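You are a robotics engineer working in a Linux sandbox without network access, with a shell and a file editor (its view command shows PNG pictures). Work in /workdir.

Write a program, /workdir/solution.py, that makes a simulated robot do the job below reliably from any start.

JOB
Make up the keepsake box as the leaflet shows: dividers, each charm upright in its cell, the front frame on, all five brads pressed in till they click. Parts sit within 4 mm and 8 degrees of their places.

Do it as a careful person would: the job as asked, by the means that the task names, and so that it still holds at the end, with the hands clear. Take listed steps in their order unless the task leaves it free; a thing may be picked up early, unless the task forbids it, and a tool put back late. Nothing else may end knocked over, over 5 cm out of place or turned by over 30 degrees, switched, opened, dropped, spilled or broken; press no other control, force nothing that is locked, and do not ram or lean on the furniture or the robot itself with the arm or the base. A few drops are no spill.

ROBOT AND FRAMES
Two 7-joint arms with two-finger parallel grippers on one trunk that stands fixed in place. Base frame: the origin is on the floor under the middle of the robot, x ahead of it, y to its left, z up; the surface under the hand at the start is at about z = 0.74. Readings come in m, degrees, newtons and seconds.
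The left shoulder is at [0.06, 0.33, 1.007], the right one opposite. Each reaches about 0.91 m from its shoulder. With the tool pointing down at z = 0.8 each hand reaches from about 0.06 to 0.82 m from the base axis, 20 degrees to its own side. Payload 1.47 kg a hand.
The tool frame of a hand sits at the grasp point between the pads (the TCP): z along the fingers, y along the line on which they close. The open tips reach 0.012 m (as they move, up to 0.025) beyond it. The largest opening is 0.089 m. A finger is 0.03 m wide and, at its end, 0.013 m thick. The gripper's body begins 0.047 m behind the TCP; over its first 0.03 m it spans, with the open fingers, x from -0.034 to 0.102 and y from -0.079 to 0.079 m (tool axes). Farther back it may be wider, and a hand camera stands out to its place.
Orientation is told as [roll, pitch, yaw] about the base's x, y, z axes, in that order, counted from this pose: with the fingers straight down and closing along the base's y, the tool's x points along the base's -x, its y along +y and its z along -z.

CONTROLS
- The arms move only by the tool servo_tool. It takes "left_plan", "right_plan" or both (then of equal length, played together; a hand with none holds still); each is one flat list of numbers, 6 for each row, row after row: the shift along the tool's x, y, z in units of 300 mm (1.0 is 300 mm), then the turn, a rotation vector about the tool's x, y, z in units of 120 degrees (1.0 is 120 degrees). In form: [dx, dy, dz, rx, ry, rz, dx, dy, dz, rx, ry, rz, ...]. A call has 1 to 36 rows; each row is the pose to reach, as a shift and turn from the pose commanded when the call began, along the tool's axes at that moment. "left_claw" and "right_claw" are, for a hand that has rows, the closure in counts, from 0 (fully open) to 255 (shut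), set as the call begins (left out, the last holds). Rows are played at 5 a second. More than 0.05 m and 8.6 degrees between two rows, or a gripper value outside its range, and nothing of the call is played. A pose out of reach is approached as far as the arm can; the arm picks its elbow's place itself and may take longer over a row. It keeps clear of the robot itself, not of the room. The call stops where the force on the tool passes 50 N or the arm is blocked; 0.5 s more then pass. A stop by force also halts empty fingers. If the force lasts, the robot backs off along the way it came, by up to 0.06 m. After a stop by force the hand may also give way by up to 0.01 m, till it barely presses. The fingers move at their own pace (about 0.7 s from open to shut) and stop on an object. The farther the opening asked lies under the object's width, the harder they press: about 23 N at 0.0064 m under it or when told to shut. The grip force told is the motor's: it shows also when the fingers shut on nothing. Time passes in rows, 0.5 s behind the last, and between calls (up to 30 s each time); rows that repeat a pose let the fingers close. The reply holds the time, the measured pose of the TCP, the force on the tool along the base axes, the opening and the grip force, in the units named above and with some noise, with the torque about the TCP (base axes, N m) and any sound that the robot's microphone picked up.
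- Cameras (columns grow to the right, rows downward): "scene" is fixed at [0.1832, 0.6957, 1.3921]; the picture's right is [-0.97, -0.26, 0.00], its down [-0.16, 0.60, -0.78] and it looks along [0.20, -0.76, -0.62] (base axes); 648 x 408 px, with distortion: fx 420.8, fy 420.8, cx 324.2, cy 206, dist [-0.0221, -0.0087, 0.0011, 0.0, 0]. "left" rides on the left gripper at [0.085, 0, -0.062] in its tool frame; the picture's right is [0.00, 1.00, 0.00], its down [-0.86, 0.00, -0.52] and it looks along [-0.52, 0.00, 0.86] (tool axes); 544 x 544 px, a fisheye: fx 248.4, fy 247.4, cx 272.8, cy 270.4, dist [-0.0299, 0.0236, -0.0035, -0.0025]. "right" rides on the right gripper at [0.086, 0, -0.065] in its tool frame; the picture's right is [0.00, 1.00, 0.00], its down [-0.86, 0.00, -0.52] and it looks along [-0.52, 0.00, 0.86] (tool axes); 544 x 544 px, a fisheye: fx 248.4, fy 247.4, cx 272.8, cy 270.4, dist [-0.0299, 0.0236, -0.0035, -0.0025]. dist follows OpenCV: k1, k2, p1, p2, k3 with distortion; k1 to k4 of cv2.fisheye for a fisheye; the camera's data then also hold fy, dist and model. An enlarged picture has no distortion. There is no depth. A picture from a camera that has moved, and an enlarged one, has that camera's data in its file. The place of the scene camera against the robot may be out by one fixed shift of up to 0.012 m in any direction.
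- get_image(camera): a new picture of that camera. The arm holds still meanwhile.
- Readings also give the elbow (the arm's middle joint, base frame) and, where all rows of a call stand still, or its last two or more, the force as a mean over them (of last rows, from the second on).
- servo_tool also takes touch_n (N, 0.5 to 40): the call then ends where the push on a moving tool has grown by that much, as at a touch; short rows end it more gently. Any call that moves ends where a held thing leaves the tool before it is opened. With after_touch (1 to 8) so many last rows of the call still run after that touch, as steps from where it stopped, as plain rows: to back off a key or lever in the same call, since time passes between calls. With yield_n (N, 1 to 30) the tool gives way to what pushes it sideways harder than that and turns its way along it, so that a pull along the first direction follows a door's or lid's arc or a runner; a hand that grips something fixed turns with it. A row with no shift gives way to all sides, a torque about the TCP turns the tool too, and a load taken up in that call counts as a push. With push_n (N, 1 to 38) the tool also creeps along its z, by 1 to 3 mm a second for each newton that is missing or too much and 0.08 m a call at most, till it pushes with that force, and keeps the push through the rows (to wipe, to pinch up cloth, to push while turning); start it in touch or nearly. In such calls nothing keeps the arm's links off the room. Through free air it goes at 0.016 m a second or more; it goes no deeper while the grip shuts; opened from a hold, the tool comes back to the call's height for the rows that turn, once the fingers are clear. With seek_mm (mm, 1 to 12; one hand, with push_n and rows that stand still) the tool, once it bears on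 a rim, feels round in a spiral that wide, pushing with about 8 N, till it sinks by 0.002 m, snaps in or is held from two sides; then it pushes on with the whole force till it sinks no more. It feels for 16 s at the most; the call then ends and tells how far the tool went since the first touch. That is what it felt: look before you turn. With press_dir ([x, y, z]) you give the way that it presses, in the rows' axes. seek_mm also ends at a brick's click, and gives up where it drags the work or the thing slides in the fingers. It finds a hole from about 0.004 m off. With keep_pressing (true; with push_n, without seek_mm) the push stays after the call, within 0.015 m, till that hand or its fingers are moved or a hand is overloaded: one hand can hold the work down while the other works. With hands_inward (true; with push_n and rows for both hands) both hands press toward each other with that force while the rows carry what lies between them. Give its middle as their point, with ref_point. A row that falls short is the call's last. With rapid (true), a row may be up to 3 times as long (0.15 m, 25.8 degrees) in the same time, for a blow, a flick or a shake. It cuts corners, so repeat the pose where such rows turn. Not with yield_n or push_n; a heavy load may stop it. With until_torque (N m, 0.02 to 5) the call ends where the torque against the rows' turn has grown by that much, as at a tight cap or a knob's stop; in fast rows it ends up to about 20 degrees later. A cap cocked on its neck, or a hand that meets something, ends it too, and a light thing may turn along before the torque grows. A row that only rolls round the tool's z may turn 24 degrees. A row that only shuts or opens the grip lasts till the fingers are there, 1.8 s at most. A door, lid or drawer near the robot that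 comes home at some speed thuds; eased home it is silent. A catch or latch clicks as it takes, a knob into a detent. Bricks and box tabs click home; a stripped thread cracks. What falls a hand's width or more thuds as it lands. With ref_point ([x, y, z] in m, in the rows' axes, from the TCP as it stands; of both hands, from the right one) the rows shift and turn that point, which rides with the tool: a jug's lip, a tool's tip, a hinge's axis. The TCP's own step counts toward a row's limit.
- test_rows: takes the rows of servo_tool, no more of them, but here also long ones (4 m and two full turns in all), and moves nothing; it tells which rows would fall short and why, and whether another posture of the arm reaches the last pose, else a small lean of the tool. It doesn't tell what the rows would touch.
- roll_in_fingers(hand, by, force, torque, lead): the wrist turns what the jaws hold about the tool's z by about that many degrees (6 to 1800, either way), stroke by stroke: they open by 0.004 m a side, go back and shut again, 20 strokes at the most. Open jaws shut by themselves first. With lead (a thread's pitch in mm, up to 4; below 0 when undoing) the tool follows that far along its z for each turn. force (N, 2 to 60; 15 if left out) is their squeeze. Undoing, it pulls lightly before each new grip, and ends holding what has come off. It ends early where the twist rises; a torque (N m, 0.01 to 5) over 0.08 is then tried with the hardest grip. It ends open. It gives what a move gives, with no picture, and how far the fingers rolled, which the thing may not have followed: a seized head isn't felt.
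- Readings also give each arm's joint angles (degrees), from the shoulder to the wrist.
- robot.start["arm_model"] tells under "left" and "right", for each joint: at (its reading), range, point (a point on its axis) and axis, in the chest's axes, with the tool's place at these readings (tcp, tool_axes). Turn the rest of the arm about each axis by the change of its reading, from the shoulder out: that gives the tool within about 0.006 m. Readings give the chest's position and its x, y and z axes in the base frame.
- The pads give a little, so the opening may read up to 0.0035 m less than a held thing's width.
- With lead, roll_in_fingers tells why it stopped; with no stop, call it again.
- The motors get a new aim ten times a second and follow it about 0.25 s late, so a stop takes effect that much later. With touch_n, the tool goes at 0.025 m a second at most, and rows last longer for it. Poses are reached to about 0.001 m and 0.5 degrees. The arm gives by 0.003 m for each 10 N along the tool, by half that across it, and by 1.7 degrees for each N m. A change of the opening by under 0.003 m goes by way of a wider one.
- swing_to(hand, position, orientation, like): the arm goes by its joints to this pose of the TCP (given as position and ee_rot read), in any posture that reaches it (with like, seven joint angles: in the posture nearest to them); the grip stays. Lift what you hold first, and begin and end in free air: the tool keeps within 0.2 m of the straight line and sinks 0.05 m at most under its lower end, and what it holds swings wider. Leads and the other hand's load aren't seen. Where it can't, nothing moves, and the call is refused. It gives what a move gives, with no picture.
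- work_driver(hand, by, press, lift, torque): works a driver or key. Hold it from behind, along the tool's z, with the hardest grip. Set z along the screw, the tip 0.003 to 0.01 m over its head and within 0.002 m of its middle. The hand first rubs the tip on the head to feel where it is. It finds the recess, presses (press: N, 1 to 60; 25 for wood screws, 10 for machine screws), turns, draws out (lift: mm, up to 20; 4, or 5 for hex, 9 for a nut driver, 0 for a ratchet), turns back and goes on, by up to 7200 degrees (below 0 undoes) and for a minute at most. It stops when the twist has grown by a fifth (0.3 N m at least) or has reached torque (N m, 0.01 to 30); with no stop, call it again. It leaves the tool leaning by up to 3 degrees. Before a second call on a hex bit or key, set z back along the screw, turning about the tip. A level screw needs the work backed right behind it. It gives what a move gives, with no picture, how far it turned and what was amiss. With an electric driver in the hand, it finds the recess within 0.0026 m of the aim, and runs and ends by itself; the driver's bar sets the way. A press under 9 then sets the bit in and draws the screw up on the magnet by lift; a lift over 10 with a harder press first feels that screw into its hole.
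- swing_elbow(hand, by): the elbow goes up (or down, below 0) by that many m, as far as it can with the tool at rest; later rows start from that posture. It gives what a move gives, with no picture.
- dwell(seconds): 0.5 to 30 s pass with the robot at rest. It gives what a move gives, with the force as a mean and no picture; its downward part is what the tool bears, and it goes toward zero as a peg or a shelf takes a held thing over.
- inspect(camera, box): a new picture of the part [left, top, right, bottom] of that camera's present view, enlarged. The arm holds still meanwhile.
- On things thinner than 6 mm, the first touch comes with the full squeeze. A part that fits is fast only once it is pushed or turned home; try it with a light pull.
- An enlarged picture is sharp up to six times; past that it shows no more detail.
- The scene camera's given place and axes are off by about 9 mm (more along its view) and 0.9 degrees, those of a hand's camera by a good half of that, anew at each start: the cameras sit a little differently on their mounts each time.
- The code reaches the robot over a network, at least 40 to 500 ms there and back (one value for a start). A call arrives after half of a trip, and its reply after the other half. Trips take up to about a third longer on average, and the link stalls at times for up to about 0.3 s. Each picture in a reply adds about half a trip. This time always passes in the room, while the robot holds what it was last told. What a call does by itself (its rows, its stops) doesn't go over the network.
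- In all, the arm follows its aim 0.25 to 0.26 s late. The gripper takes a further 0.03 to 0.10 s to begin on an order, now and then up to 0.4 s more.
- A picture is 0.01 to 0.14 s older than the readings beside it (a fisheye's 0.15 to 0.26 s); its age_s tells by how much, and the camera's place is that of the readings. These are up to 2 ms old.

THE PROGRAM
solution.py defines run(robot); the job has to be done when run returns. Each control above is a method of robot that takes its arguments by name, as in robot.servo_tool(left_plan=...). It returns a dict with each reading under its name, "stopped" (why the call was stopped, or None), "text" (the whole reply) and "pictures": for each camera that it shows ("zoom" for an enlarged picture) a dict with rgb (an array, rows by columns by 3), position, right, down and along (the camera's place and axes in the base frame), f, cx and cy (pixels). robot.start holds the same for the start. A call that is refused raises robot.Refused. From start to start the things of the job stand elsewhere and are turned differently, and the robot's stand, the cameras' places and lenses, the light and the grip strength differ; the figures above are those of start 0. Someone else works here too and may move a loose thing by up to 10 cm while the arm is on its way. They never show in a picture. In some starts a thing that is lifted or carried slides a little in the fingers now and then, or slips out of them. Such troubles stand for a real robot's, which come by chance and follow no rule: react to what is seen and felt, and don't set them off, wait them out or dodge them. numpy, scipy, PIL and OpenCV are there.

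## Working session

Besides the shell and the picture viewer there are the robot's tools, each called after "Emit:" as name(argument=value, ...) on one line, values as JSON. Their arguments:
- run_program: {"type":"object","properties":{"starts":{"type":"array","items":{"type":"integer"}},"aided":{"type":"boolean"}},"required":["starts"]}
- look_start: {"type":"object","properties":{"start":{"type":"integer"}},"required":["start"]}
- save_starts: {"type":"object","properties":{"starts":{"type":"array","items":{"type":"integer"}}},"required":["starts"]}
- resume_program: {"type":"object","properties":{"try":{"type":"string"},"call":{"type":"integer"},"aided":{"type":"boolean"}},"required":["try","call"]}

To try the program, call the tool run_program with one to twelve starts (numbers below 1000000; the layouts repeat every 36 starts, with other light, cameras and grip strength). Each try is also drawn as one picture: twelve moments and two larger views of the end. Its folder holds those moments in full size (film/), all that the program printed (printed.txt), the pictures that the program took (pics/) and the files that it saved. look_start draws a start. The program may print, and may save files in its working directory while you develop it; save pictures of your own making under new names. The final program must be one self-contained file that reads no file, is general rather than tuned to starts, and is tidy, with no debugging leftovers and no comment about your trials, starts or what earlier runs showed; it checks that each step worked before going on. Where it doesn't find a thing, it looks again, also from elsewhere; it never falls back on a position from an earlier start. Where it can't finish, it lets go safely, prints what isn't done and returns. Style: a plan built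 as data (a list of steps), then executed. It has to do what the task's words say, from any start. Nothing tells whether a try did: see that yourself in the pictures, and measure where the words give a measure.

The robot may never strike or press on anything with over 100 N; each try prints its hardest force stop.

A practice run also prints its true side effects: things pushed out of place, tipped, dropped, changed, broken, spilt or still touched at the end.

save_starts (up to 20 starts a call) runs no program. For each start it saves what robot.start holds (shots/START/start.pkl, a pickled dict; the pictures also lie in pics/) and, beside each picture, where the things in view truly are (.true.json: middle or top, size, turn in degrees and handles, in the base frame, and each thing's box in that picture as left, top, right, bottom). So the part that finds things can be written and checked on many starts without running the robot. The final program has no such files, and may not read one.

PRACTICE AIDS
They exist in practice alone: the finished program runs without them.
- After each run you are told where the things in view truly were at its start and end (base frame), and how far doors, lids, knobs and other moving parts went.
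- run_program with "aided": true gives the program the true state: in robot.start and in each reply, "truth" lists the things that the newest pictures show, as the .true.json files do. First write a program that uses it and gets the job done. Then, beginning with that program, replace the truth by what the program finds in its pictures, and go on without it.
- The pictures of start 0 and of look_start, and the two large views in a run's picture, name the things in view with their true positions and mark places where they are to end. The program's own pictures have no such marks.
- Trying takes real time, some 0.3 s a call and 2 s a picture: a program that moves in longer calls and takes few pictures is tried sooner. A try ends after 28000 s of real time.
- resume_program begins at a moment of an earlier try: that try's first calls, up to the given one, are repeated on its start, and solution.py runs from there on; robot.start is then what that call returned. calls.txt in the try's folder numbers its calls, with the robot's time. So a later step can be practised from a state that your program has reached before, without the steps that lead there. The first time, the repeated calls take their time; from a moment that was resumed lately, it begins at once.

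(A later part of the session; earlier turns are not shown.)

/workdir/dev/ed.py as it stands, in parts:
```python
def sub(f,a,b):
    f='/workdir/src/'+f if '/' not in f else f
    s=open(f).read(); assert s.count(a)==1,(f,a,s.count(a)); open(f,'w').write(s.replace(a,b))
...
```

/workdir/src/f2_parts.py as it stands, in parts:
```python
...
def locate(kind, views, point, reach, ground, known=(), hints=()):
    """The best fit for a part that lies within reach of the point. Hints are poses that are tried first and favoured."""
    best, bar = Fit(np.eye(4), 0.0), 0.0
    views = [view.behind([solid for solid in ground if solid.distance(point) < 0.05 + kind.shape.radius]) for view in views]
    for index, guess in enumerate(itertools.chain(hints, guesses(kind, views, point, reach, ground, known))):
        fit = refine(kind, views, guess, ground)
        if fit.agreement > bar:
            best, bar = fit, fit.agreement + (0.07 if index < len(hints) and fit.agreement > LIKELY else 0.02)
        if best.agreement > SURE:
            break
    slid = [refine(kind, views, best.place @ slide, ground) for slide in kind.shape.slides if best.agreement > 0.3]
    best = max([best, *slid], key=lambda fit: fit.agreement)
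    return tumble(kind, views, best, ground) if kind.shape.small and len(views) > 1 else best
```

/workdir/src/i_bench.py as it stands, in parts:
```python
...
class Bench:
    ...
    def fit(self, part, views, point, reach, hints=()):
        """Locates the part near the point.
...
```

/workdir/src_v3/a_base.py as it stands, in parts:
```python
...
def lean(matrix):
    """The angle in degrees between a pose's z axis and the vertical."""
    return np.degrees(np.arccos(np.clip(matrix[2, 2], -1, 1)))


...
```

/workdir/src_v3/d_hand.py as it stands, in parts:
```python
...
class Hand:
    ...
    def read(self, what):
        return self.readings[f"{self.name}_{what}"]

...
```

```bash
cd /workdir; cat src/h_planner.py src/i_bench.py
```

```text
# ----------------------------------------------------------------------------------------------------- choosing holds

HOVER = 0.055


@dataclass
class Move:
    """One carry: the hand, its pinch and tilt, its pose at the pick, the part's pose in it, and where that goes."""
    hand: Hand
    pinch: Pinch
    tilt: int
    pick: np.ndarray
    held: np.ndarray
    goal: np.ndarray
    final: bool
    cost: float
    passes: bool = False

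    @property
    def width(self):
        return self.pinch.width


def hold_costs(hands, shape, pinch, place, obstacles, play, drop, budget):
    """What each hold costs with the part at that place: an array over hands, the part's spins, attitudes and spots.

    Holds that would cost more than the budget are not looked into."""
    tools = place @ shape.spins[:, None, None] @ pinch.tools
    samples = tools[:, :, tools.shape[2] // 10]
    slanted = (slant(samples) / 35) ** 2
    posture = np.full((len(hands), *slanted.shape), np.inf)
    tried = (slanted < 3.6) & (slanted + pinch.costs.min(axis=1) < budget)
    for index, hand in enumerate(hands if tried.any() else ()):
        margin = hand.arm.solve([*samples[tried], *(shift(z=HOVER) @ samples[tried])])[1].reshape(2, -1).min(axis=0)
        posture[index, tried] = np.where(margin > 3, slanted[tried] + np.maximum(0, 1 - margin / 25), np.inf)
    wanted = posture.min(axis=0)[..., None] + pinch.costs < budget
    fit = np.full(wanted.shape, np.inf)
    for lift in np.arange(0, drop + 1e-6, 2 * MM):
        lifted = shift(z=lift) @ tools[wanted]
        fingers = clearance(lifted, finger_balls(pinch.width, play), obstacles, 2.5 * MM)
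        clear = fingers > 0.5 * MM
        body = np.zeros(len(lifted))
        body[clear] = clearance(lifted[clear], body_balls(pinch.width + play), obstacles, 15 * MM)
        cost = 120 * lift + 0.3 * (1 - fingers / (2.5 * MM)) + 0.8 * (1 - body / (15 * MM))
        fit[wanted] = np.where(body > 1 * MM, cost, np.inf)
        wanted &= ~np.isfinite(fit)
    return posture[..., None] + fit


def choose_move(hands, part, pinches, start, goal, obstacles, stages=list, habits=(0,), at_start=()):
    """The first carry on the cheapest way from start to goal, by way of the stages if need be; or None.

    The habits are an extra cost for each hand, and so is each use that a hold has had. At the start there may be
    further obstacles."""
    def survey(place, play, drop, budget, further=()):
        return [hold_costs(hands, shape, pinch, place, [*obstacles, *further], play, drop, budget) for pinch in pinches]

    def best_of(costs):
        return np.concatenate([cost.min(axis=1).reshape(len(hands), -1) for cost in costs], axis=1)

    shape = part.shape
    holds = [(index, *cell) for index, pinch in enumerate(pinches) for cell in np.ndindex(pinch.costs.shape)]
    own = np.array([1.5 + pinches[index].costs[attitude, spot] + 0.7 * part.holds.count((pinches[index], attitude // 2))
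                    for index, attitude, spot in holds])
    places, to_go = [goal], np.zeros(1)
    for budget, good in ((1.3, 3.4), (2.6, 5.5), (8, 6.5)):
        picks, puts = survey(start, PICK_PLAY, 0, budget, at_start), [survey(goal, PUT_PLAY, shape.drop, budget)]
        first = own + best_of(picks) + np.array(habits)[:, None]
        if (first + best_of(puts[0])).min() < good:
            break
    else:
        places += stages() if np.isfinite(first).any() else []
        puts += [survey(place, PUT_PLAY, shape.drop, 6) for place in places[1:]]
        ends = np.array([best_of(put) for put in puts])
        links = np.array([np.zeros(len(places))] + [
            (own + best_of(survey(place, PICK_PLAY, 0, 4.5)) + ends).min(axis=(1, 2)) for place in places[1:]])
        to_go = links[:, 0]
        for _ in range(2):
            to_go = np.minimum(to_go, (links + to_go).min(axis=1))
    totals = np.array([first + best_of(put) + rest for put, rest in zip(puts, to_go)])
    if not np.isfinite(totals).any():
        return None
    target, hand, hold = np.unravel_index(totals.argmin(), totals.shape)
    index, attitude, spot = holds[hold]
    here, there = (shape.spins[costs[index][hand, :, attitude, spot].argmin()] for costs in (picks, puts[target]))
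    tool = here @ pinches[index].tools[attitude, spot]
    return Move(hands[hand], pinches[index], attitude // 2, start @ tool, inverse(tool),
                places[target] @ there @ inverse(here), target == 0, totals.min())


def choose_drag(hands, part, obstacles):
    """The level shift that leads a part, past the obstacles and not off its support, to where it is best gripped."""
    shape, start = part.shape, part.place
    balls = shape.balls(raised(start, 1 * MM))
    higher = [solid for solid in obstacles if solid.corners()[:, 2].max() > balls[:, 2].min() + 1 * MM]
    ways = [apply(turn("z", angle), (length, 0, 0)) for length in (0.012, 0.03, 0.08, 0.22) for angle in range(0, 360, 30)]

    def cost(way):
        room = clearance([pose(way * share) for share in np.linspace(0, 1, 20)], balls, higher, 0.02)
        scrape = max(0, min(room[0], 0) - room.min())
        beyond = apply(pose(way + 0.01 * unit(way)) @ start, shape.middle)
        if scrape > 1.5 * MM or not np.isfinite(height_over(obstacles, beyond[None])):
            return np.inf
        grip = min((hold_costs(hands, shape, pinch, pose(way) @ start, obstacles, PICK_PLAY + 2 * MM, 0, 3)
                    + pinch.costs).min() for pinch in shape.pinches)
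        repeats = sum(unit(way) @ unit(earlier) > 0.8 for earlier in part.drags)
        return min(grip, 6) - 100 * room[-1] + 2000 * scrape + 15 * np.linalg.norm(way) + repeats

    return min(ways, key=cost)


def choose_passing(hands, part, goal, obstacles, point):
    """The cheapest carry to a point in the air at which the other hand can take the part on to its goal; or None."""
    shape, options = part.shape, []
    for (giver, taker), offer, yaw in itertools.product((hands, hands[::-1]), shape.offers, range(0, 360, 45)):
        meeting = shape.resting(turn("z", yaw) @ offer, point)
        first = choose_move([giver], part, shape.giving, part.place, meeting, obstacles)
        if first is not None:
            tool = first.goal @ inverse(first.held)
            facing = tool[:3, 2] @ (taker.arm.shoulder - giver.arm.shoulder) > 0.1
            second = facing and choose_move([taker], part, shape.pinches, meeting, goal, obstacles,
                                            at_start=hand_bulk(tool, first.width))
            options += [replace(first, final=False, passes=True, cost=first.cost + second.cost)] if second else []
    return min(options, key=lambda move: move.cost, default=None)


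# ---------------------------------------------------------------------------------------------------------- the bench

MAT_HEIGHT = 0.749
PARKED = {name: shift(0.32, y, 1.05) @ turn("z", 90) @ TOOL_DOWN for name, y in (("left", 0.58), ("right", -0.55))}
LOOKOUTS = [(-0.09, 0.32), (-0.09, 0.1), (-0.09, -0.14), (-0.09, -0.38), (0.16, -0.38), (0.16, -0.14), (0.16, 0.32)]
SWEEP = 0.15
RIM_COLOUR = np.array([0.85, 0.81, 0.73])
KIT = [FRONT_FRAME, BRAD_STRIP, *[LONG_DIVIDER] * 2, *[SHORT_DIVIDER] * 2, *CHARMS, FLOWER_BRAD, *[BRASS_BRAD] * 4]


@dataclass(eq=False)
class Part:
    """One thing on the table, with the holds and drags tried on it. Its place is None while it is lost or held."""
    kind: Kind
    place: np.ndarray = None
    last_seen: np.ndarray = None
    step: "Step" = None
    seated: bool = False
    stuck: bool = False
    sounds: list = field(default_factory=list)
    holds: list = field(default_factory=list)
    drags: list = field(default_factory=list)

    @property
    def clicked(self):
        return self.sounds[-1:] == ["snap"]

    @property
    def shape(self):
        return self.kind.shape

    @property
    def middle(self):
        return apply(self.place, self.shape.middle)

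    def lose(self):
        self.last_seen, self.place, self.seated = self.middle, None, False


class Bench:
    """What is known of the table, and the looking that keeps it so."""

    def __init__(self, robot):
        readings = dict(robot.start)
        self.hands = [Hand(robot, name, readings) for name in ("left", "right")]
        self.parts = [Part(kind) for kind in KIT]
        self.frame = self.parts[KIT.index(FRONT_FRAME)]
        self.box = self.home = None
        self.leaflet = LEAFLET_ROOM.moved(LEAFLET_FOOT)
        self.active = None
        self.done = set()

    def others(self, part=None):
        return [other for other in self.parts if other is not part and other.place is not None]

    def ground(self, part=None):
        """All that stands on the table, but for this part."""
        things = [solid for other in self.others(part) for solid in other.shape.blocks(other.place)]
        return [solid.moved(self.home) for solid in (*FURNITURE, self.leaflet)] + BOX.blocks(self.box) + things

    def airspace(self):
        """What a hand on its way keeps clear of: the ground, and a layer over it in which loose things may lie."""
        layer = block((-240, 360), (-600, 500), (-9, 34)).moved(self.home)
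        return [layer] + [solid for solid in self.ground() if solid.corners()[:, 2].max() > self.home[2, 3] + 34 * MM]

    def partner(self, hand):
        return self.hands[hand is self.hands[0]]

    def move(self, hand, tool):
        """Takes a hand to a tool pose, past the other."""
        travel(hand, tool, self.airspace() + self.partner(hand).bulk())

    def park(self, hand):
        if gap(hand.tool, PARKED[hand.name])[0] > 0.02:
            self.move(hand, PARKED[hand.name])

    def send(self, hand, tool):
        """Takes a hand to a tool pose, once the other is out of the way."""
        self.park(self.partner(hand))
        self.active = hand
        self.move(hand, tool)

    def view_from(self, point, distance, earlier=(), hands=None, leaning=False):
        """Brings a hand's camera to bear on the point, and gives that hand."""
        hands = hands or [hand for hand in self.hands if hand.load is not None] or self.hands
        options = [(*viewpoint(hand, point, distance, self.airspace(), earlier, leaning), hand) for hand in hands]
        cost, tool, hand = min(options, key=lambda option: option[0] + 0.8 * (option[2] is not self.active))
        if not np.isfinite(cost):
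            raise Trouble("no camera can be brought to the spot")
        self.send(hand, tool)
        return hand

    # The box

    def sight_box(self):
        """Finds the box roughly, from the height at which the left hand starts."""
        hand = self.hands[0]
        start = hand.aim
        for x, y in ((0, 0), (-0.06, 0.12), (-0.06, -0.1), (0.06, 0)):
            hand.glide(shift(x, y) @ start)
            box, score = spot_box(hand.look(), MAT_HEIGHT)
            if score > 1.8:
                self.box, self.home = box, pose(box[:3, 3])
                return
        raise Trouble("the box is not in sight")

    def box_sighting(self, hand):
        """Looks for the box anew. Gives its rough pose and a view with its holes."""
        tools = []
        for aside in (0, 0, 0.12, -0.12):
            self.view_from(self.box[:3, 3] + (0, aside, BOX_TOP), 0.29, tools, [hand])
            tools.append(hand.tool)
            rough = spot_box(hand.look(), self.box[2, 3])[0]
            view = hand.look_closely(apply(rough, BOX_HOLES * (1.25, 1.25, 1)))
            options = [(box, spot_holes(view, box, BOX_HOLES, BOX.hole_radius, 0.02))
                       for box in (rough @ turn("z", angle) for angle in (0, 90, 180, 270))]
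            box, holes = max(options, key=lambda option: len(option[1]))
            if len(holes) == len(BOX_HOLES):
                return box, (view, holes)
        raise Trouble("the box's holes are not to be seen")

    def calibrate(self, hand):
        """Measures the box's pose, how the hand's camera sits on its mount, and its colour cast."""
        box, sighting = self.box_sighting(hand)
        sightings, tools = [sighting], [hand.tool]
        for aside in (0.04, -0.04, 0):
            box, hand.mount, _ = fit_mount(sightings, box)
            self.view_from(apply(box, (0, aside, BOX_TOP)), 0.25, tools, [hand], leaning=True)
            tools.append(hand.tool)
            view = hand.look_closely(apply(box, BOX_HOLES * (1.2, 1.2, 1)))
            sightings.append((view, spot_holes(view, box, BOX_HOLES, BOX.hole_radius, 0.02)))
        box, hand.mount, miss = fit_mount(sightings, box)
        if miss > 0.15 * MM or sum(len(holes) for _, holes in sightings) < 15:
            raise Trouble("the views of the box do not agree")
        self.box, self.home = pose(box[:3, 3]) @ turn("z", heading(box)), pose(box[:3, 3])
        rim = apply(box, [between(pose(BOX_HOLES[a]), pose(BOX_HOLES[b]), share)[:3, 3]
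                          for a, b in ((1, 2), (2, 4), (4, 3), (3, 1)) for share in np.linspace(0.1, 0.9, 20)])
        colours = [view.sample(view.project(rim[view.shows(rim)])[None])[0] for view, _ in sightings]
        hand.white = np.median(np.concatenate(colours), axis=0) / RIM_COLOUR

    def level(self, box):
        return pose((*box[:2, 3], self.box[2, 3])) @ turn("z", heading(box))

    def move_box(self, box):
        self.box = self.level(box)
        for part in self.parts:
            if part.seated:
                part.place = self.box @ part.step.seat

    def box_in_place(self, view, blockers):
        """Checks the box's pose by its open holes, and by the frame once that is on.

        A small shift is followed, unless the view is too flat or shows too little to measure by."""
        frame = self.frame
        view = view.behind([solid for part in self.others(frame) for solid in part.shape.blocks(part.place)] + blockers)
        shape, place, slack = BOX, self.box, 6 * MM
        if frame.seated:
            fit = fit_edges(FRONT_FRAME, [view], frame.place, (4, 4, 0.1), (0.05, 0.05, 2))
            if fit.agreement < LIKELY:
                return False
            shape, place, slack = FRAME, fit.place, 2 * MM
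        holes = np.array([hole for hole in shape.holes if view.shows(Chart(place @ pose(hole), 8 * MM, 4 * MM).points).all()])
        found = spot_holes(view, place, holes, shape.hole_radius, slack) if len(holes) else {}
        seen, miss = fit_holes(view, found, place, holes, slack / 2) if found else (place, 0.0)
        if miss > 0.7 * MM or len(found) < min(2, len(holes) / 2) and not frame.seated:
            return False
        box = self.level(seen @ inverse(frame.step.seat) if frame.seated else seen)
        if view.eye[2] - box[2, 3] < 0.135 or len(found) < 3 and not frame.seated:
            return np.abs(apply(box, BOX_HOLES) - apply(self.box, BOX_HOLES)).max() < 2.5 * MM
        self.move_box(box)
        return True

    def find_box(self, hand):
        """Finds the box again after it has been moved; under the frame, by the frame."""
        if self.frame.seated:
            for reach in (0.1, 0.01):
                self.move_box(self.examine(self.frame, reach).place @ inverse(self.frame.step.seat))
        else:
            blinded = hand.load is not None and not hand.load.part.shape.small
            box, (view, found) = self.box_sighting(self.partner(hand) if blinded else hand)
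            self.move_box(fit_holes(view, found, box, BOX_HOLES, 0.02)[0])

    # The parts

    def fit(self, part, views, point, reach, hints=()):
        """Locates the part near the point.

        A pose in the box's walls, or one that a twin of the part has, is void; one that cuts into a charm is doubtful."""
        twins = [other for other in self.others(part) if other.kind.colours == part.kind.colours]
        fit = locate(part.kind, views, point, reach, self.ground(part), [(twin.shape, twin.place) for twin in twins], hints)
        middle = apply(fit.place, part.shape.middle)
        taken = any(np.linalg.norm(middle - twin.middle) < 9 * MM for twin in twins)
        walled = min(solid.distance(middle) for solid in BOX.blocks(self.box)) < 0
        charms = [solid for other in self.others(part) if other.kind in CHARMS for solid in other.shape.blocks(other.place)]
        fit.agreement -= 0.2 * (clearance([fit.place], part.shape.balls(), charms)[0] < -3 * MM)
        return Fit(fit.place, 0.0) if taken or walled and not part.kind.clicks else fit

    def examine(self, part, reach=0.02, bar=LIKELY):
        """Looks at a part from two sides, or from three if need be, and gives its fit."""
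        views = []
        for _ in range(3):
            hand = self.view_from(part.middle, 0.15 + 0.8 * part.shape.radius + reach, [view.tool for view in views])
            views.append(hand.look_closely(part.shape.surroundings(part.place, reach)))
            if len(views) > 1:
                fit = self.fit(part, views, part.middle, reach, [part.place])
                if fit.agreement > bar:
                    return fit
        raise Trouble(f"the {part.kind.name} is not where it was taken to be")

    def review(self, part, bar=LIKELY):
        """Takes the part's place from a close look; if that does not show it, it is lost."""
        try:
            part.place = self.examine(part, bar=bar).place
        except Trouble:
            part.lose()

    def search(self, wanted):
        """Looks for lost parts where they were last seen and then all over the table, in two rounds from two sides."""
        near = [(*part.last_seen[:2], self.home[2, 3]) for part in wanted if part.last_seen is not None]
        for points in (near, apply(self.home, [(x, y, 0) for x, y in LOOKOUTS])):
            earlier = [[] for _ in points]
            for keen, (point, tools) in itertools.product((False, True), zip(np.array(points), earlier)):
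                missing = [part for part in wanted if part.place is None]
                if not missing:
                    return
                hand = self.view_from(point, 0.3, tools)
                tools.append(hand.tool)
                for part in self.sweep(hand, point, missing, keen):
                    self.review(part)

    def sweep(self, hand, point, missing, keen):
        """Finds what it can of the missing parts round a point, from where the hand is. Gives those still in doubt.

        A keen sweep also follows up faint signs, and signs on top of other things."""
        wide = hand.look().behind([self.leaflet.moved(self.home)])
        tried, doubtful = {part.kind: [] for part in missing}, []
        for part in missing:
            kind = part.kind
            known = [(other.shape, other.place) for other in self.others() if other.kind.colours == kind.colours
                     or not keen and not (kind.clicks and other.kind is BRAD_STRIP)] + [(BOX, self.box)] * (not keen)
            rests = part.shape.rests if keen or part.last_seen is not None else part.shape.rests[:1]
            while part.place is None and len(tried[kind]) < 3 + keen:
                score, middle = candidate(kind, rests, wide, point, SWEEP, known, tried[kind])
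                if score < (0.17 if keen else 0.3):
                    break
                view = hand.look_closely(middle + (part.shape.radius + 0.015) * np.vstack([np.eye(3)[:2], -np.eye(3)[:2]]))
                fit = self.fit(part, [view], middle, 0.02)
                if fit.agreement > 0.45:
                    part.place = fit.place
                    plain = fit.agreement > 0.72 and fit.checked and lean(fit.place) < 1
                    if not plain or kind.clicks or part.last_seen is not None:
                        doubtful.append(part)
                else:
                    tried[kind].append(middle)
        return doubtful

    def things(self, part):
        """All that stands higher than the mat, but for this part."""
        return [solid for solid in self.ground(part) if solid.corners()[:, 2].max() > self.home[2, 3] + 1 * MM]

    def free_spots(self, part):
        """The two spots on the mat nearest to the box that have room for the part."""
        shape, things, spots = part.shape, self.things(part), []
        points = Chart(self.home @ shift(x=-0.05), (0.16 - shape.radius / 2, 0.36 - shape.radius), 0.02).points.reshape(-1, 3)
        room = np.min([solid.distance(points + 5 * MM * UP) for solid in things], axis=0)
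        merit = np.minimum(room, shape.radius + 0.05) - 0.03 * np.linalg.norm(points - self.home[:3, 3], axis=1)
        for _ in range(2):
            spots.append(points[merit.argmax()])
            merit[np.linalg.norm(points - spots[-1], axis=1) < 0.1] = -1
        return spots

    def stages(self, part):
        """Poses in which the part could be set down on the mat."""
        shape = part.shape
        places = [shape.resting(turn("z", yaw) @ stance, spot) for spot in self.free_spots(part)
                  for stance in shape.stances for yaw in range(0, 360 if lean(stance) else 360 // shape.turns, 45)]
        return [place for place, free in zip(places, clearance(places, shape.balls(), self.things(part))) if free > 4 * MM]
```

```bash
cd /workdir; cat src/j_handling.py src/k_job.py
```

```text
# ----------------------------------------------------------------------------------------------------------- handling

TOUCH = 4.0
MEETING = (-0.1, 0, 0.07)


def way_in(tool, width, obstacles):
    """The poses on the way down to a tool pose: the hover, and one from which the fingers slide in freely."""
    def room(way):
        sliding = [pose(way * distance) @ tool for distance in np.linspace(5, 30, 6) * MM]
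        return clearance(sliding, finger_balls(width), obstacles, 2 * MM).min()

    across = tool[:3, 1]
    near = pose(0.03 * max([unit(UP - across[2] * across), -tool[:3, 2]], key=room)) @ tool
    return raised(near, HOVER - near[2, 3] + tool[2, 3]), near


def draw_back(hand, hover, near):
    hand.play(hand.rows_to(near, 0.008) + hand.rows_to(hover, 0.015, near) + [hover])


def feel_along(hand, poses, pace=0.004):
    """Goes through the poses slowly, till it has felt a touch twice. Gives how far the tool is from the last one."""
    rows = [row for start, end in zip([hand.aim, *poses], poses) for row in hand.rows_to(end, pace, start)]
    if hand.play(rows + rows[-1:], touch_n=TOUCH)["stopped"]:
        nearest = np.argmin([gap(row, hand.aim)[0] for row in rows])
        hand.play(rows[nearest + 1:] + rows[-1:], touch_n=TOUCH)
    return gap(hand.tool, poses[-1])[0]


def press(hand, depth, force):
    """Presses straight down, by that depth at most."""
    hand.play(hand.rows_to(raised(hand.aim, -depth), 1 * MM), touch_n=force)


def downward(hand):
    return (hand.tool[:3, :3].T @ -UP).tolist()


def close_on(hand, part, tool, place, width):
    """Shuts the fingers, which were sent to that tool pose, on a part at that place. Gives whether they hold it."""
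    hand.grip(0)
    if abs(hand.opening - width) > min(3 * MM, width / 2):
        hand.grip(width + PICK_PLAY)
        return False
    held = inverse(hand.tool) @ place
    hand.load = Load(part, shift(y=inverse(tool)[1] @ place[:, 3] - held[1, 3]) @ held, width)
    return True


def pick(bench, part, move):
    """Takes the part up. Gives False, with the part left lying, if a last look shows it somewhere else."""
    hand, wider = move.hand, move.width + PICK_PLAY
    hover = way_in(move.pick, wider, bench.ground())[0]
    bench.send(hand, hover)
    hand.grip(wider, rows=1)
    view = hand.look_closely(part.shape.surroundings(part.place, 0.012))
    fit = fit_edges(part.kind, [view.behind(bench.ground(part))], part.place, (1.5, 1.5, 0.5), (0.7, 0.7, 2))
    if fit.agreement < LIKELY or gap(fit.place, part.place)[0] > 3 * MM:
        before = part.place
        bench.review(part)
        if part.place is None or not part.shape.sits(part.place, before):
            return False
        bench.send(hand, hover)
        fit = Fit(before, 1.0)
    tool, part.place = fit.place @ inverse(part.place) @ move.pick, fit.place
    hover, near = way_in(tool, wider, bench.ground())
    if feel_along(hand, [hover, near, tool], pace=0.005) > 2.5 * MM:
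        hand.glide(hover, 0.015)
        for neighbour in bench.others():
            if np.linalg.norm(neighbour.middle - part.middle) < 0.06 + neighbour.shape.radius and not neighbour.seated:
                bench.review(neighbour)
        raise Trouble(f"the fingers met something on their way to the {part.kind.name}")
    if not close_on(hand, part, tool, part.place, move.width):
        draw_back(hand, hover, near)
        bench.review(part)
        raise Trouble(f"the fingers did not close on the {part.kind.name}")
    part.lose()
    hand.glide(raised(hand.aim, HOVER), 0.008)
    return True


def measure_hold(hand, wide=None):
    """Looks at how the part sits in the fingers, in which it may have slid down and turned a little."""
    load, tool = hand.load, hand.tool
    before, pads = tool @ load.held, apply(tool, (0, 0, tip_reach(load.width) - 6 * MM))
    views = [hand.look_closely(load.part.shape.surroundings(before, 8 * MM))] + [wide] * (wide is not None)
    across = tool[:3, 1]
    down = unit(across[2] * across - UP)
    axes = np.column_stack([np.cross(across, down), across, down])

    def fit(slide, angle, shifts, turns):
        guess = pose(pads + slide * MM * down) @ nudge([0, 0, 0, *np.radians(angle) * across]) @ pose(-pads) @ before
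        return fit_edges(load.part.kind, views, guess, shifts, turns, axes=axes)

    def merit(option):
        moved = np.abs((apply(option.place @ inverse(before), pads) - pads) @ axes) / MM
        return option.agreement - moved @ (0.04, 0.04, 0.012) - 0.012 * gap(option.place, before)[1]

    options = [fit(0, 0, (1, 0.4, 0.7), (1, 2, 1))]
    if options[0].agreement < SURE:
        options += [fit(slide, angle, (1.5, 0.4, 3), (1, 4, 1)) for slide in (0, 4, 8) for angle in (0, -8, 8)]
    best = max(options, key=merit)
    if wide is None:
        best = fit_edges(load.part.kind, views, best.place, (2, 1, 2), (2, 6, 2), FINE, axes)
    if best.agreement > 0.45:
        load.held = inverse(tool) @ best.place


def hand_over(bench, move, goal):
    """Has the other hand take the held part over in the air. Gives the move that this hand is to go on with."""
    giver, taker = move.hand, bench.partner(move.hand)
    part = giver.load.part
    bench.send(giver, move.goal @ inverse(giver.load.held))
    measure_hold(giver, giver.look())
    place, bulk = giver.tool @ giver.load.held, hand_bulk(giver.tool, giver.opening)
    onward = choose_move([taker], part, part.shape.pinches, place, goal, bench.ground(), at_start=bulk)
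    if onward is None:
        raise Trouble(f"the {taker.name} hand cannot take the {part.kind.name} over")
    bench.move(taker, onward.pick @ shift(z=-HOVER))
    taker.grip(onward.width + 1.5 * PICK_PLAY, rows=1)
    view = taker.look_closely(part.shape.surroundings(place, 0.012)).behind(bulk)
    fit = fit_edges(part.kind, [view, giver.look().behind(taker.bulk())], place, 1.5, 2)
    seen = fit.place if fit.agreement > LIKELY else place
    tool = seen @ inverse(place) @ onward.pick
    taken = feel_along(taker, [tool @ shift(z=-0.03), tool]) < 2.5 * MM and close_on(taker, part, tool, seen, onward.width)
    leaving = giver if taken else taker
    leaving.load, bench.active = None, bench.partner(leaving)
    leaving.grip(leaving.opening + 1.5 * PICK_PLAY)
    leaving.glide(leaving.aim @ shift(z=-HOVER), 0.01)
    if not taken:
        raise Trouble(f"the {taker.name} hand did not get hold of the {part.kind.name}")
    return onward


def release_pose(load, goal, obstacles):
    """The tool pose that has the part at its goal, or as little above it as the fingers need."""
    lifts = np.arange(0, load.part.shape.drop + 2.1 * MM, 1 * MM)
    tools = np.array([raised(goal, lift) @ inverse(load.held) for lift in lifts])
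    room = np.minimum(clearance(tools, finger_balls(load.width, PUT_PLAY), obstacles, 0.2 * MM),
                      clearance(tools, body_balls(load.width + PUT_PLAY), obstacles) + 3 * MM)
    best = (room - lifts / 20).argmax()
    if room[best] < -2 * MM:
        raise Trouble(f"the fingers have no room to put the {load.part.kind.name} down")
    return tools[best]


def let_go(bench, hand, place):
    """Opens the fingers on a part that is at about that place, and draws them back."""
    load, hand.load = hand.load, None
    load.part.place = place
    hand.grip(load.width + PUT_PLAY)
    draw_back(hand, *way_in(hand.aim, load.width + PUT_PLAY, bench.ground()))


def line_up(bench, hand, seat):
    """Brings the held part over its seat, by a look at both. Gives the tool pose at which it is in."""
    load, shape = hand.load, hand.load.part.shape
    for found_anew in (False, True):
        bench.send(hand, raised(bench.box @ seat, HOVER) @ inverse(load.held))
        wide = hand.look()
        measure_hold(hand, None if shape.small else wide)
        if bench.box_in_place(wide, shape.blocks(hand.tool @ load.held)) or found_anew:
            return release_pose(load, bench.box @ seat, bench.ground())
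        bench.find_box(hand)


def wiggle(hand, reach):
    """Rubs the held part round in a spiral, lightly pressed down, so that it drops into a place it nearly fits."""
    middle = pose(apply(hand.aim @ hand.load.held, hand.load.part.shape.middle))
    rubs = [shift(*radius * np.array([np.cos(row), np.sin(row)])) @ turn("z", 0.7 * np.sin(0.7 * row))
            for row, radius in enumerate(np.linspace(0.4 * reach, reach, 18))]
    hand.play([middle @ rub @ inverse(middle) @ hand.aim for rub in rubs] + [hand.aim], push_n=3, press_dir=downward(hand))


def insert(bench, hand, seat):
    """Lowers the held part into its seat, feeling for the way in if it comes to bear too high."""
    part = hand.load.part
    for _ in range(3):
        tool = line_up(bench, hand, seat)
        feel_along(hand, [raised(tool, HOVER - 0.01), raised(tool, 0.026)], pace=0.005)
        hand.aim = between(hand.aim, hand.tool, 0.5)
        feel_along(hand, [raised(tool, min(0.023, hand.aim[2, 3] - tool[2, 3])), tool], pace=0.002)
        for reach in (1.6 * MM, 3.2 * MM, None):
            if part.clicked or hand.tool[2, 3] < tool[2, 3] + part.shape.slack:
                return
            if reach:
                wiggle(hand, reach)
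                feel_along(hand, [raised(hand.aim, min(0, tool[2, 3] - hand.aim[2, 3]))], pace=0.002)
        hand.glide(raised(tool, HOVER), 0.01)
        bench.find_box(hand)
    raise Trouble(f"the {part.kind.name} does not go into its place")


def set_down(bench, hand, place):
    """Puts the held part on the mat at that place."""
    load = hand.load
    bench.send(hand, raised(place, HOVER) @ inverse(load.held))
    measure_hold(hand)
    tool = release_pose(load, place, bench.ground())
    feel_along(hand, [raised(tool, HOVER - 0.01), tool])
    let_go(bench, hand, place)
    bench.review(load.part)


def set_fingertips(bench, part, point, way=np.zeros(3)):
    """Brings a hand's shut fingertips just over a point of the part, with room to go along the way. Gives the hand."""
    attitudes, obstacles = ATTITUDES[slant(ATTITUDES) < 30], bench.ground(part)
    asides = np.array([(0, 0), *itertools.product((-10, 0, 10), (-9, 9))]) * MM
    tools = np.array([pose(point) @ attitude @ shift(x, y, -tip_reach(0)) for attitude in attitudes for x, y in asides])
    costs = slant(tools) / 7 + 300 * np.tile(np.linalg.norm(asides, axis=1), len(attitudes))
    for moved in (pose(share * way) @ tools for share in np.linspace(0, 1, 2 + int(np.linalg.norm(way) / 0.03))):
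        room = np.minimum(clearance(moved, finger_balls(0), obstacles, 3 * MM),
                          clearance(moved, body_balls(0), obstacles, 5 * MM) - 2 * MM)
        costs = np.where(room > 0.5 * MM, costs - 400 * room, np.inf)
    options = []
    for hand, index in itertools.product(bench.hands, np.argsort(costs)[:60]):
        joints, margin = hand.arm.solve([raised(tools[index], HOVER), tools[index], pose(way) @ tools[index]])
        if np.isfinite(costs[index]) and margin.min() > 3:
            effort = np.abs(joints[0] - hand.joints).max() + (hand is not bench.active)
            options.append((costs[index] + effort, hand, tools[index]))
    if not options:
        raise Trouble(f"the fingertips cannot be set on the {part.kind.name}")
    _, hand, tool = min(options, key=lambda option: option[0])
    bench.send(hand, raised(tool, HOVER))
    hand.grip(0)
    feel_along(hand, [raised(tool, 0.007)], pace=0.005)
    return hand


def press_home(bench, part):
    """Presses on a brad's head with the shut fingertips till it clicks."""
    hand = set_fingertips(bench, part, apply(part.place, (0, 0, 10 * MM)))
    above = hand.aim
    for force in (8, 16, 26):
        press(hand, 0.014, force)
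        hand.glide(above)
        if part.clicked:
            break
    hand.glide(raised(above, HOVER), 0.015)


def drag(bench, part):
    """Draws a part that cannot be gripped where it lies toward free room, with the shut fingertips pressed on it.

    It ends early where the fingertips slide off."""
    outline = apply(part.place, part.shape.outline)
    top = outline[outline[:, 2] > outline[:, 2].max() - 0.7 * MM].mean(axis=0)
    way = choose_drag(bench.hands, part, bench.ground(part))
    part.holds, part.drags = [], [*part.drags, way]
    hand = set_fingertips(bench, part, top, way)
    part.lose()
    press(hand, 0.012, 1.5)
    height, strokes = hand.tool[2, 3], int(np.ceil(np.linalg.norm(way) / 0.015))
    for _ in range(strokes):
        hand.play(hand.rows_to(pose(1.15 * way / strokes) @ hand.aim, 0.003), push_n=2.5, press_dir=downward(hand))
        if abs(hand.tool[2, 3] - height) > 4 * MM:
            break
    part.last_seen = hand.tool[:3, 3]
    hand.glide(raised(hand.aim, HOVER), 0.01)


def free_hands(bench):
    """After a mishap: lifts the hands off the table, and puts down what they still hold."""
    for hand in bench.hands:
        load = hand.load
        if load is not None and hand.opening < load.width / 2:
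            load.part.last_seen, hand.load = hand.tool[:3, 3], None
            hand.grip(load.width, rows=1)
        if bench.home is not None:
            lifts = np.arange(0, 0.1, 0.01)
            room = clearance([raised(hand.aim, lift) for lift in lifts], hand.balls(), bench.airspace(), 0.01)
            if room[0] < 0.005:
                hand.glide(raised(hand.aim, lifts[room.argmax()]), 0.01)
    for hand in bench.hands:
        if hand.load is not None:
            put_aside(bench, hand)


def put_aside(bench, hand):
    """Sets the held part down on a free spot, turned as little as may be, or else as it hangs in the hand."""
    load, part = hand.load, hand.load.part
    now = hand.tool @ load.held
    places = [stage @ spin for stage in bench.stages(part) for spin in part.shape.spins]
    places.sort(key=lambda place: slant(place @ inverse(load.held)) + gap(place, now)[1] / 10)
    places += [part.shape.resting(turn("z", yaw) @ pose(rotation=now[:3, :3]), spot + lift * UP)
               for lift in (0, 0.01) for spot in bench.free_spots(part) for yaw in (0, 90, -90, 180)]
    for place in places:
        tool = place @ inverse(load.held)
        if slant(tool) < 68 and (hand.arm.solve([tool, raised(tool, HOVER)])[1] > 3).all():
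            try:
                release_pose(load, place, bench.ground())
            except Trouble:
                continue
            return set_down(bench, hand, place)
    feel_along(hand, [raised(hand.aim, -0.2)])
    let_go(bench, hand, hand.tool @ load.held)
    bench.review(part)


# ------------------------------------------------------------------------------------------------------------ the job

@dataclass(eq=False)
class Step:
    """One step of the plan: what it is called, what does it and, for a part, its kind and its pose in the box."""
    name: str
    action: callable
    kind: Kind = None
    seat: np.ndarray = None


def find_the_box(bench, step):
    if bench.box is None:
        bench.sight_box()
    for hand in bench.hands:
        bench.calibrate(hand)


def find_the_leaflet(bench, step):
    """Measures where the leaflet leans, so that the hands can work close to it. Unseen, it is given a wide berth."""
    hand = bench.hands[1]
    for aside in (-0.08, -0.13, -0.03):
        bench.send(hand, bench.home @ shift(-0.02, aside, 0.24) @ TOOL_DOWN)
        foot = spot_leaflet(hand.look(), bench.home @ LEAFLET_FOOT)
        if foot is not None:
            bench.leaflet = LEAFLET.moved(inverse(bench.home) @ foot)
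            break


def find_the_parts(bench, step):
    bench.search(bench.parts)


def part_for(bench, step):
    """The part that this step has begun with, or else the handiest spare one of its kind."""
    spare = [part for part in bench.parts if part.kind is step.kind and part.step in (None, step)]
    part = min(spare, key=lambda part: (part.step is None, part.place is None, part.place is None or (
        round(lean(part.place) / 45), np.linalg.norm(part.middle - apply(bench.box, step.seat[:3, 3])))))
    part.step = step
    return part


def is_home(bench, part, views):
    """Whether the part is in its seat, by these views or else by a closer look, which also tells where it is.

    Less proof is asked of a part that has clicked in, or has been seen in its seat before."""
    bar, ease = (0.4, 2) if part.seated or part.clicked else (LIKELY, 1)
    goal, ground = bench.box @ part.step.seat, bench.ground(part)
    fit = refine(part.kind, [view.behind(ground) for view in views], goal, ground) if views else Fit(goal, 0.0)
    part.place = fit.place if fit.agreement > LIKELY else goal
    if fit.agreement <= bar or not part.shape.sits(fit.place, goal, ease):
        bench.review(part, bar)
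    if part is bench.frame and part.place is not None:
        under = part.place @ inverse(part.step.seat)
        distance, angle = gap(under, bench.box)
        if distance < 0.015 and angle < 10 and part.shape.sits(part.place, bench.level(under) @ part.step.seat):
            bench.move_box(under)
            goal = bench.box @ part.step.seat
    part.seated = part.place is not None and part.shape.sits(part.place, goal, ease)
    if part.seated:
        part.place = goal
    return part.seated


def next_move(bench, part, goal):
    """The next carry that brings the part nearer to its goal, or None."""
    shape, obstacles = part.shape, bench.ground(part)
    habits = [0.3 * (hand is not bench.active) for hand in bench.hands]
    moves = [choose_move(bench.hands, part, shape.pinches, part.place, goal, obstacles, partial(bench.stages, part), habits)]
    if moves[0] is None or moves[0].cost > 9:
        moves.append(choose_passing(bench.hands, part, goal, obstacles, apply(bench.home, MEETING)))
    return min(filter(None, moves), key=lambda move: move.cost, default=None)


def carry(bench, part):
    """Takes the part into its seat, or one stage nearer to it. Gives whether it has come to its seat."""
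    bench.search([part])
    if part.place is None:
        raise Trouble(f"the {part.kind.name} is nowhere to be seen")
    goal = bench.box @ part.step.seat
    if part.shape.sits(part.place, goal) and not part.stuck:
        return True
    move = next_move(bench, part, goal)
    if move is None or part.holds.count((move.pinch, move.tilt)) > 1:
        before = part.place
        bench.review(part)
        if part.place is not None and part.shape.sits(part.place, before):
            drag(bench, part)
        return False
    part.holds.append((move.pinch, move.tilt))
    if not pick(bench, part, move):
        return False
    part.stuck = False
    if move.passes:
        move = hand_over(bench, move, goal)
    if not move.final:
        set_down(bench, move.hand, move.goal)
        return False
    seat = inverse(bench.box) @ move.goal
    insert(bench, move.hand, seat)
    if part.kind.clicks and not part.clicked:
        press(move.hand, 0.006, 14)
    let_go(bench, move.hand, bench.box @ seat)
    return True


def install(bench, step):
    part = part_for(bench, step)
    for hand in bench.hands:
        hand.sounds = part.sounds
    if not any(carry(bench, part) for _ in range(4)):
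        raise Trouble(f"the {part.kind.name} has not come to its place")
    hand, views = bench.active, []
    if part is not bench.frame and not bench.box_in_place(hand.look(), []):
        bench.find_box(hand)
    elif part.shape.small:
        views.append(hand.look_closely(part.shape.surroundings(part.place, 0.01)))
    if not is_home(bench, part, views):
        raise Trouble(f"the {part.kind.name} does not sit right")
    if part.kind.clicks and not part.clicked:
        press_home(bench, part)
        part.stuck = not part.clicked
        if part.stuck:
            raise Trouble(f"the {part.kind.name} has not clicked")


def look_over(bench, step):
    """Checks what has been put in, but for dividers that the frame locks in; what is amiss goes back on the list."""
    views = []
    for _ in range(2):
        hand = bench.view_from(apply(bench.box, (0, 0, BOX_TOP)), 0.25, [view.tool for view in views])
        views.append(hand.look_closely(apply(bench.box, BOX_HOLES * (1.25, 1.25, 1))))
    if not bench.box_in_place(views[-1], []):
        bench.find_box(hand)
        raise Trouble("the box has been moved")
    locked = (LONG_DIVIDER, SHORT_DIVIDER) if bench.frame.seated else ()
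    amiss = [part for part in bench.parts if part.seated and part.kind not in locked and not is_home(bench, part, views)]
    if amiss:
        bench.done -= {part.step for part in amiss}
        raise Trouble("out of place: " + ", ".join(part.kind.name for part in amiss))


def clear_the_hands(bench, step):
    for hand in sorted(bench.hands, key=lambda hand: hand is not bench.active):
        bench.park(hand)


def in_box(x, y, z, yaw=0):
    return shift(x, y, z) @ turn("z", yaw)


PLAN = [
    Step("find the box", find_the_box),
    Step("find the leaflet", find_the_leaflet),
    Step("find the parts", find_the_parts),
    *(Step(f"{name} long divider", install, LONG_DIVIDER, in_box(side * CELL_PITCH[0] / 2, 0, BOX_FLOOR))
      for name, side in (("far", 1), ("near", -1))),
    *(Step(f"{name} short divider", install, SHORT_DIVIDER, in_box(0, side * CELL_PITCH[1] / 2, BOX_FLOOR))
      for name, side in (("left", 1), ("right", -1))),
    *(Step(kind.name, install, kind, in_box(*CELL_PITCH * (1 - index // 3, 1 - index % 3), BOX_FLOOR))
      for index, kind in enumerate(CHARMS)),
    Step("check the dividers and charms", look_over),
    Step("front frame", install, FRONT_FRAME, in_box(0, 0, FRAME_SEAT)),
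    Step("flower brad", install, FLOWER_BRAD, in_box(*HOLES[0], BRAD_SEAT, yaw=30)),
    *(Step(f"{name} brad", install, BRASS_BRAD, in_box(*hole, BRAD_SEAT))
      for name, hole in zip(("far left", "far right", "near left", "near right"), HOLES[1:])),
    Step("check the whole box", look_over),
    Step("clear the hands", clear_the_hands),
]
TRIES = 10


def attempt(bench, step):
    """Carries out one step and gives whether it worked. After a mishap it frees the hands."""
    try:
        step.action(bench, step)
        return True
    except Trouble as trouble:
        print(f"{step.name}: {trouble}")
    for _ in range(3):
        try:
            free_hands(bench)
            break
        except Trouble as trouble:
            print(f"{step.name}: {trouble}")
    return False


def run(robot):
    bench = Bench(robot)
    tries = dict.fromkeys(PLAN, 0)
    while (step := next((step for step in PLAN if step not in bench.done), None)) and tries[step] < TRIES:
        tries[step] += 1
        if attempt(bench, step):
            bench.done.add(step)
    if step:
        if bench.home is not None and attempt(bench, PLAN[-1]):
            bench.done.add(PLAN[-1])
        print("Not done: " + ", ".join(step.name for step in PLAN if step not in bench.done))
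```

```bash
cd /workdir; python3 - <<'E'
exec(open('/workdir/dev/ed.py').read())
sub('src/f2_parts.py','''    best = max([best, *slid], key=lambda fit: fit.agreement)
''','''    best = max([best, *slid], key=lambda fit: fit.agreement - 0.04 * (lean(fit.place) > 135))
''')
E
cat dev/ed.py; echo "TRIES = 6" > /tmp/cfg.py; dev/build.sh dev/trace.py /tmp/cfg.py; (timeout 550 python3 /tmp/c.py 0 > /tmp/c0.txt 2>&1 &) ; timeout 550 python3 /tmp/c.py 1 > /tmp/c1.txt 2>&1; sleep 20; cat /tmp/c0.txt /tmp/c1.txt
```

```text
def sub(f,a,b):
    f='/workdir/src/'+f if '/' not in f else f
    s=open(f).read(); assert s.count(a)==1,(f,a,s.count(a)); open(f,'w').write(s.replace(a,b))
def redef(f,name,new):
    """replaces a top-level def or a method by name"""
    import re
    f='/workdir/src/'+f if '/' not in f else f
    s=open(f).read(); m=list(re.finditer(r'^( *)(def|class) %s\b'%name,s,re.M)); assert len(m)==1,(f,name,len(m)); m=m[0]
    ind=len(m.group(1)); lines=s[m.start():].split('\n'); n=1
    while n<len(lines) and (not lines[n].strip() or len(lines[n])-len(lines[n].lstrip())>ind): n+=1
    while not lines[n-1].strip(): n-=1
    open(f,'w').write(s[:m.start()]+'\n'.join([new.rstrip('\n')]+lines[n:]) if new else s[:m.start()]+'\n'.join(lines[n:]).lstrip('\n'))
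021_start1 (24, 25) brass brad 0.81 (-157.4 194.0 29.3 h9.7 l180.0) -> 0.89 (-157.4 194.0 21.4 h0.1 l0.0)
021_start1 (164, 165) flower brad 0.44 (11.0 43.0 22.7 h90.0 l90.0) -> 0.44 (11.0 43.0 22.7 h90.0 l90.0)
021_start1 (170, 171) flower brad 0.77 (34.8 116.7 11.0 h106.1 l180.0) -> 0.77 (34.8 116.7 11.0 h106.1 l180.0)
021_start1 (175, 176) flower brad 0.75 (32.6 118.5 11.0 h-52.6 l180.0) -> 0.75 (32.6 118.5 11.0 h-52.6 l180.0)
021_start1 (179, 180) flower brad 0.87 (12.2 -179.6 11.8 h-95.5 l90.0) -> 0.87 (12.2 -179.6 11.8 h-95.5 l90.0)
021_start27 (24, 25) brass brad 0.83 (-156.7 287.3 21.4 h-0.7 l3.7) -> 0.83 (-156.7 287.3 21.4 h-0.7 l3.7)
021_start27 (40, 41) brass brad 0.83 (-124.4 78.5 9.0 h-165.6 l90.0) -> 0.83 (-124.4 78.5 9.0 h-165.6 l90.0)
021_start27 (172, 173) brass brad 0.85 (-1.5 181.9 9.1 h-164.0 l90.0) -> 0.85 (-1.5 181.9 9.1 h-164.0 l90.0)
021_start31 (24, 25) brass brad 0.90 (-157.1 193.9 21.4 h0.6 l2.6) -> 0.90 (-157.1 193.9 21.4 h0.6 l2.6)
021_start14 (20, 21) brass brad 0.89 (-157.2 334.7 21.0 h1.0 l2.1) -> 0.89 (-157.2 334.7 21.0 h1.0 l2.1)
021_start14 (26, 27) brass brad 0.50 (-102.8 257.3 11.0 h-119.4 l180.0) -> 0.50 (-102.8 257.3 11.0 h-119.4 l180.0)
021_start14 (64, 65) flower brad 0.76 (-102.4 257.3 12.2 h5.3 l177.3) -> 0.76 (-102.4 257.3 12.2 h5.3 l177.3)
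021_start14 (171, 172) flower brad 0.85 (8.6 172.3 11.8 h121.3 l90.0) -> 0.85 (8.6 172.3 11.8 h121.3 l90.0)
021_start14 (175, 176) flower brad 0.84 (11.0 182.2 11.8 h-60.4 l90.0) -> 0.84 (11.0 182.2 11.8 h-60.4 l90.0)
021_start25 (26, 27) brass brad 0.83 (-159.3 349.9 21.0 h-1.4 l4.5) -> 0.83 (-159.3 349.9 21.0 h-1.4 l4.5)
021_start29 (24, 25) brass brad 0.78 (-157.5 194.3 21.6 h0.4 l8.2) -> 0.78 (-157.5 194.3 21.6 h0.4 l8.2)
021_start35 (20, 21) flower brad 0.85 (-121.0 245.4 11.8 h93.8 l90.0) -> 0.85 (-121.0 245.4 11.8 h93.8 l90.0)
021_start35 (22, 23) brass brad 0.92 (-157.3 193.5 20.6 h-1.3 l2.8) -> 0.92 (-157.3 193.5 20.6 h-1.3 l2.8)
021_start35 (35, 36) brass brad 0.79 (-110.8 149.6 12.4 h-21.3 l180.0) -> 0.79 (-110.8 149.6 12.4 h-21.3 l180.0)
021_start35 (185, 186) brass brad 0.82 (-87.6 129.2 9.1 h150.1 l90.0) -> 0.82 (-87.6 129.2 9.1 h150.1 l90.0)
021_start8 (22, 23) brass brad 0.88 (-156.9 194.3 21.9 h0.4 l3.0) -> 0.88 (-156.9 194.3 21.9 h0.4 l3.0)
```

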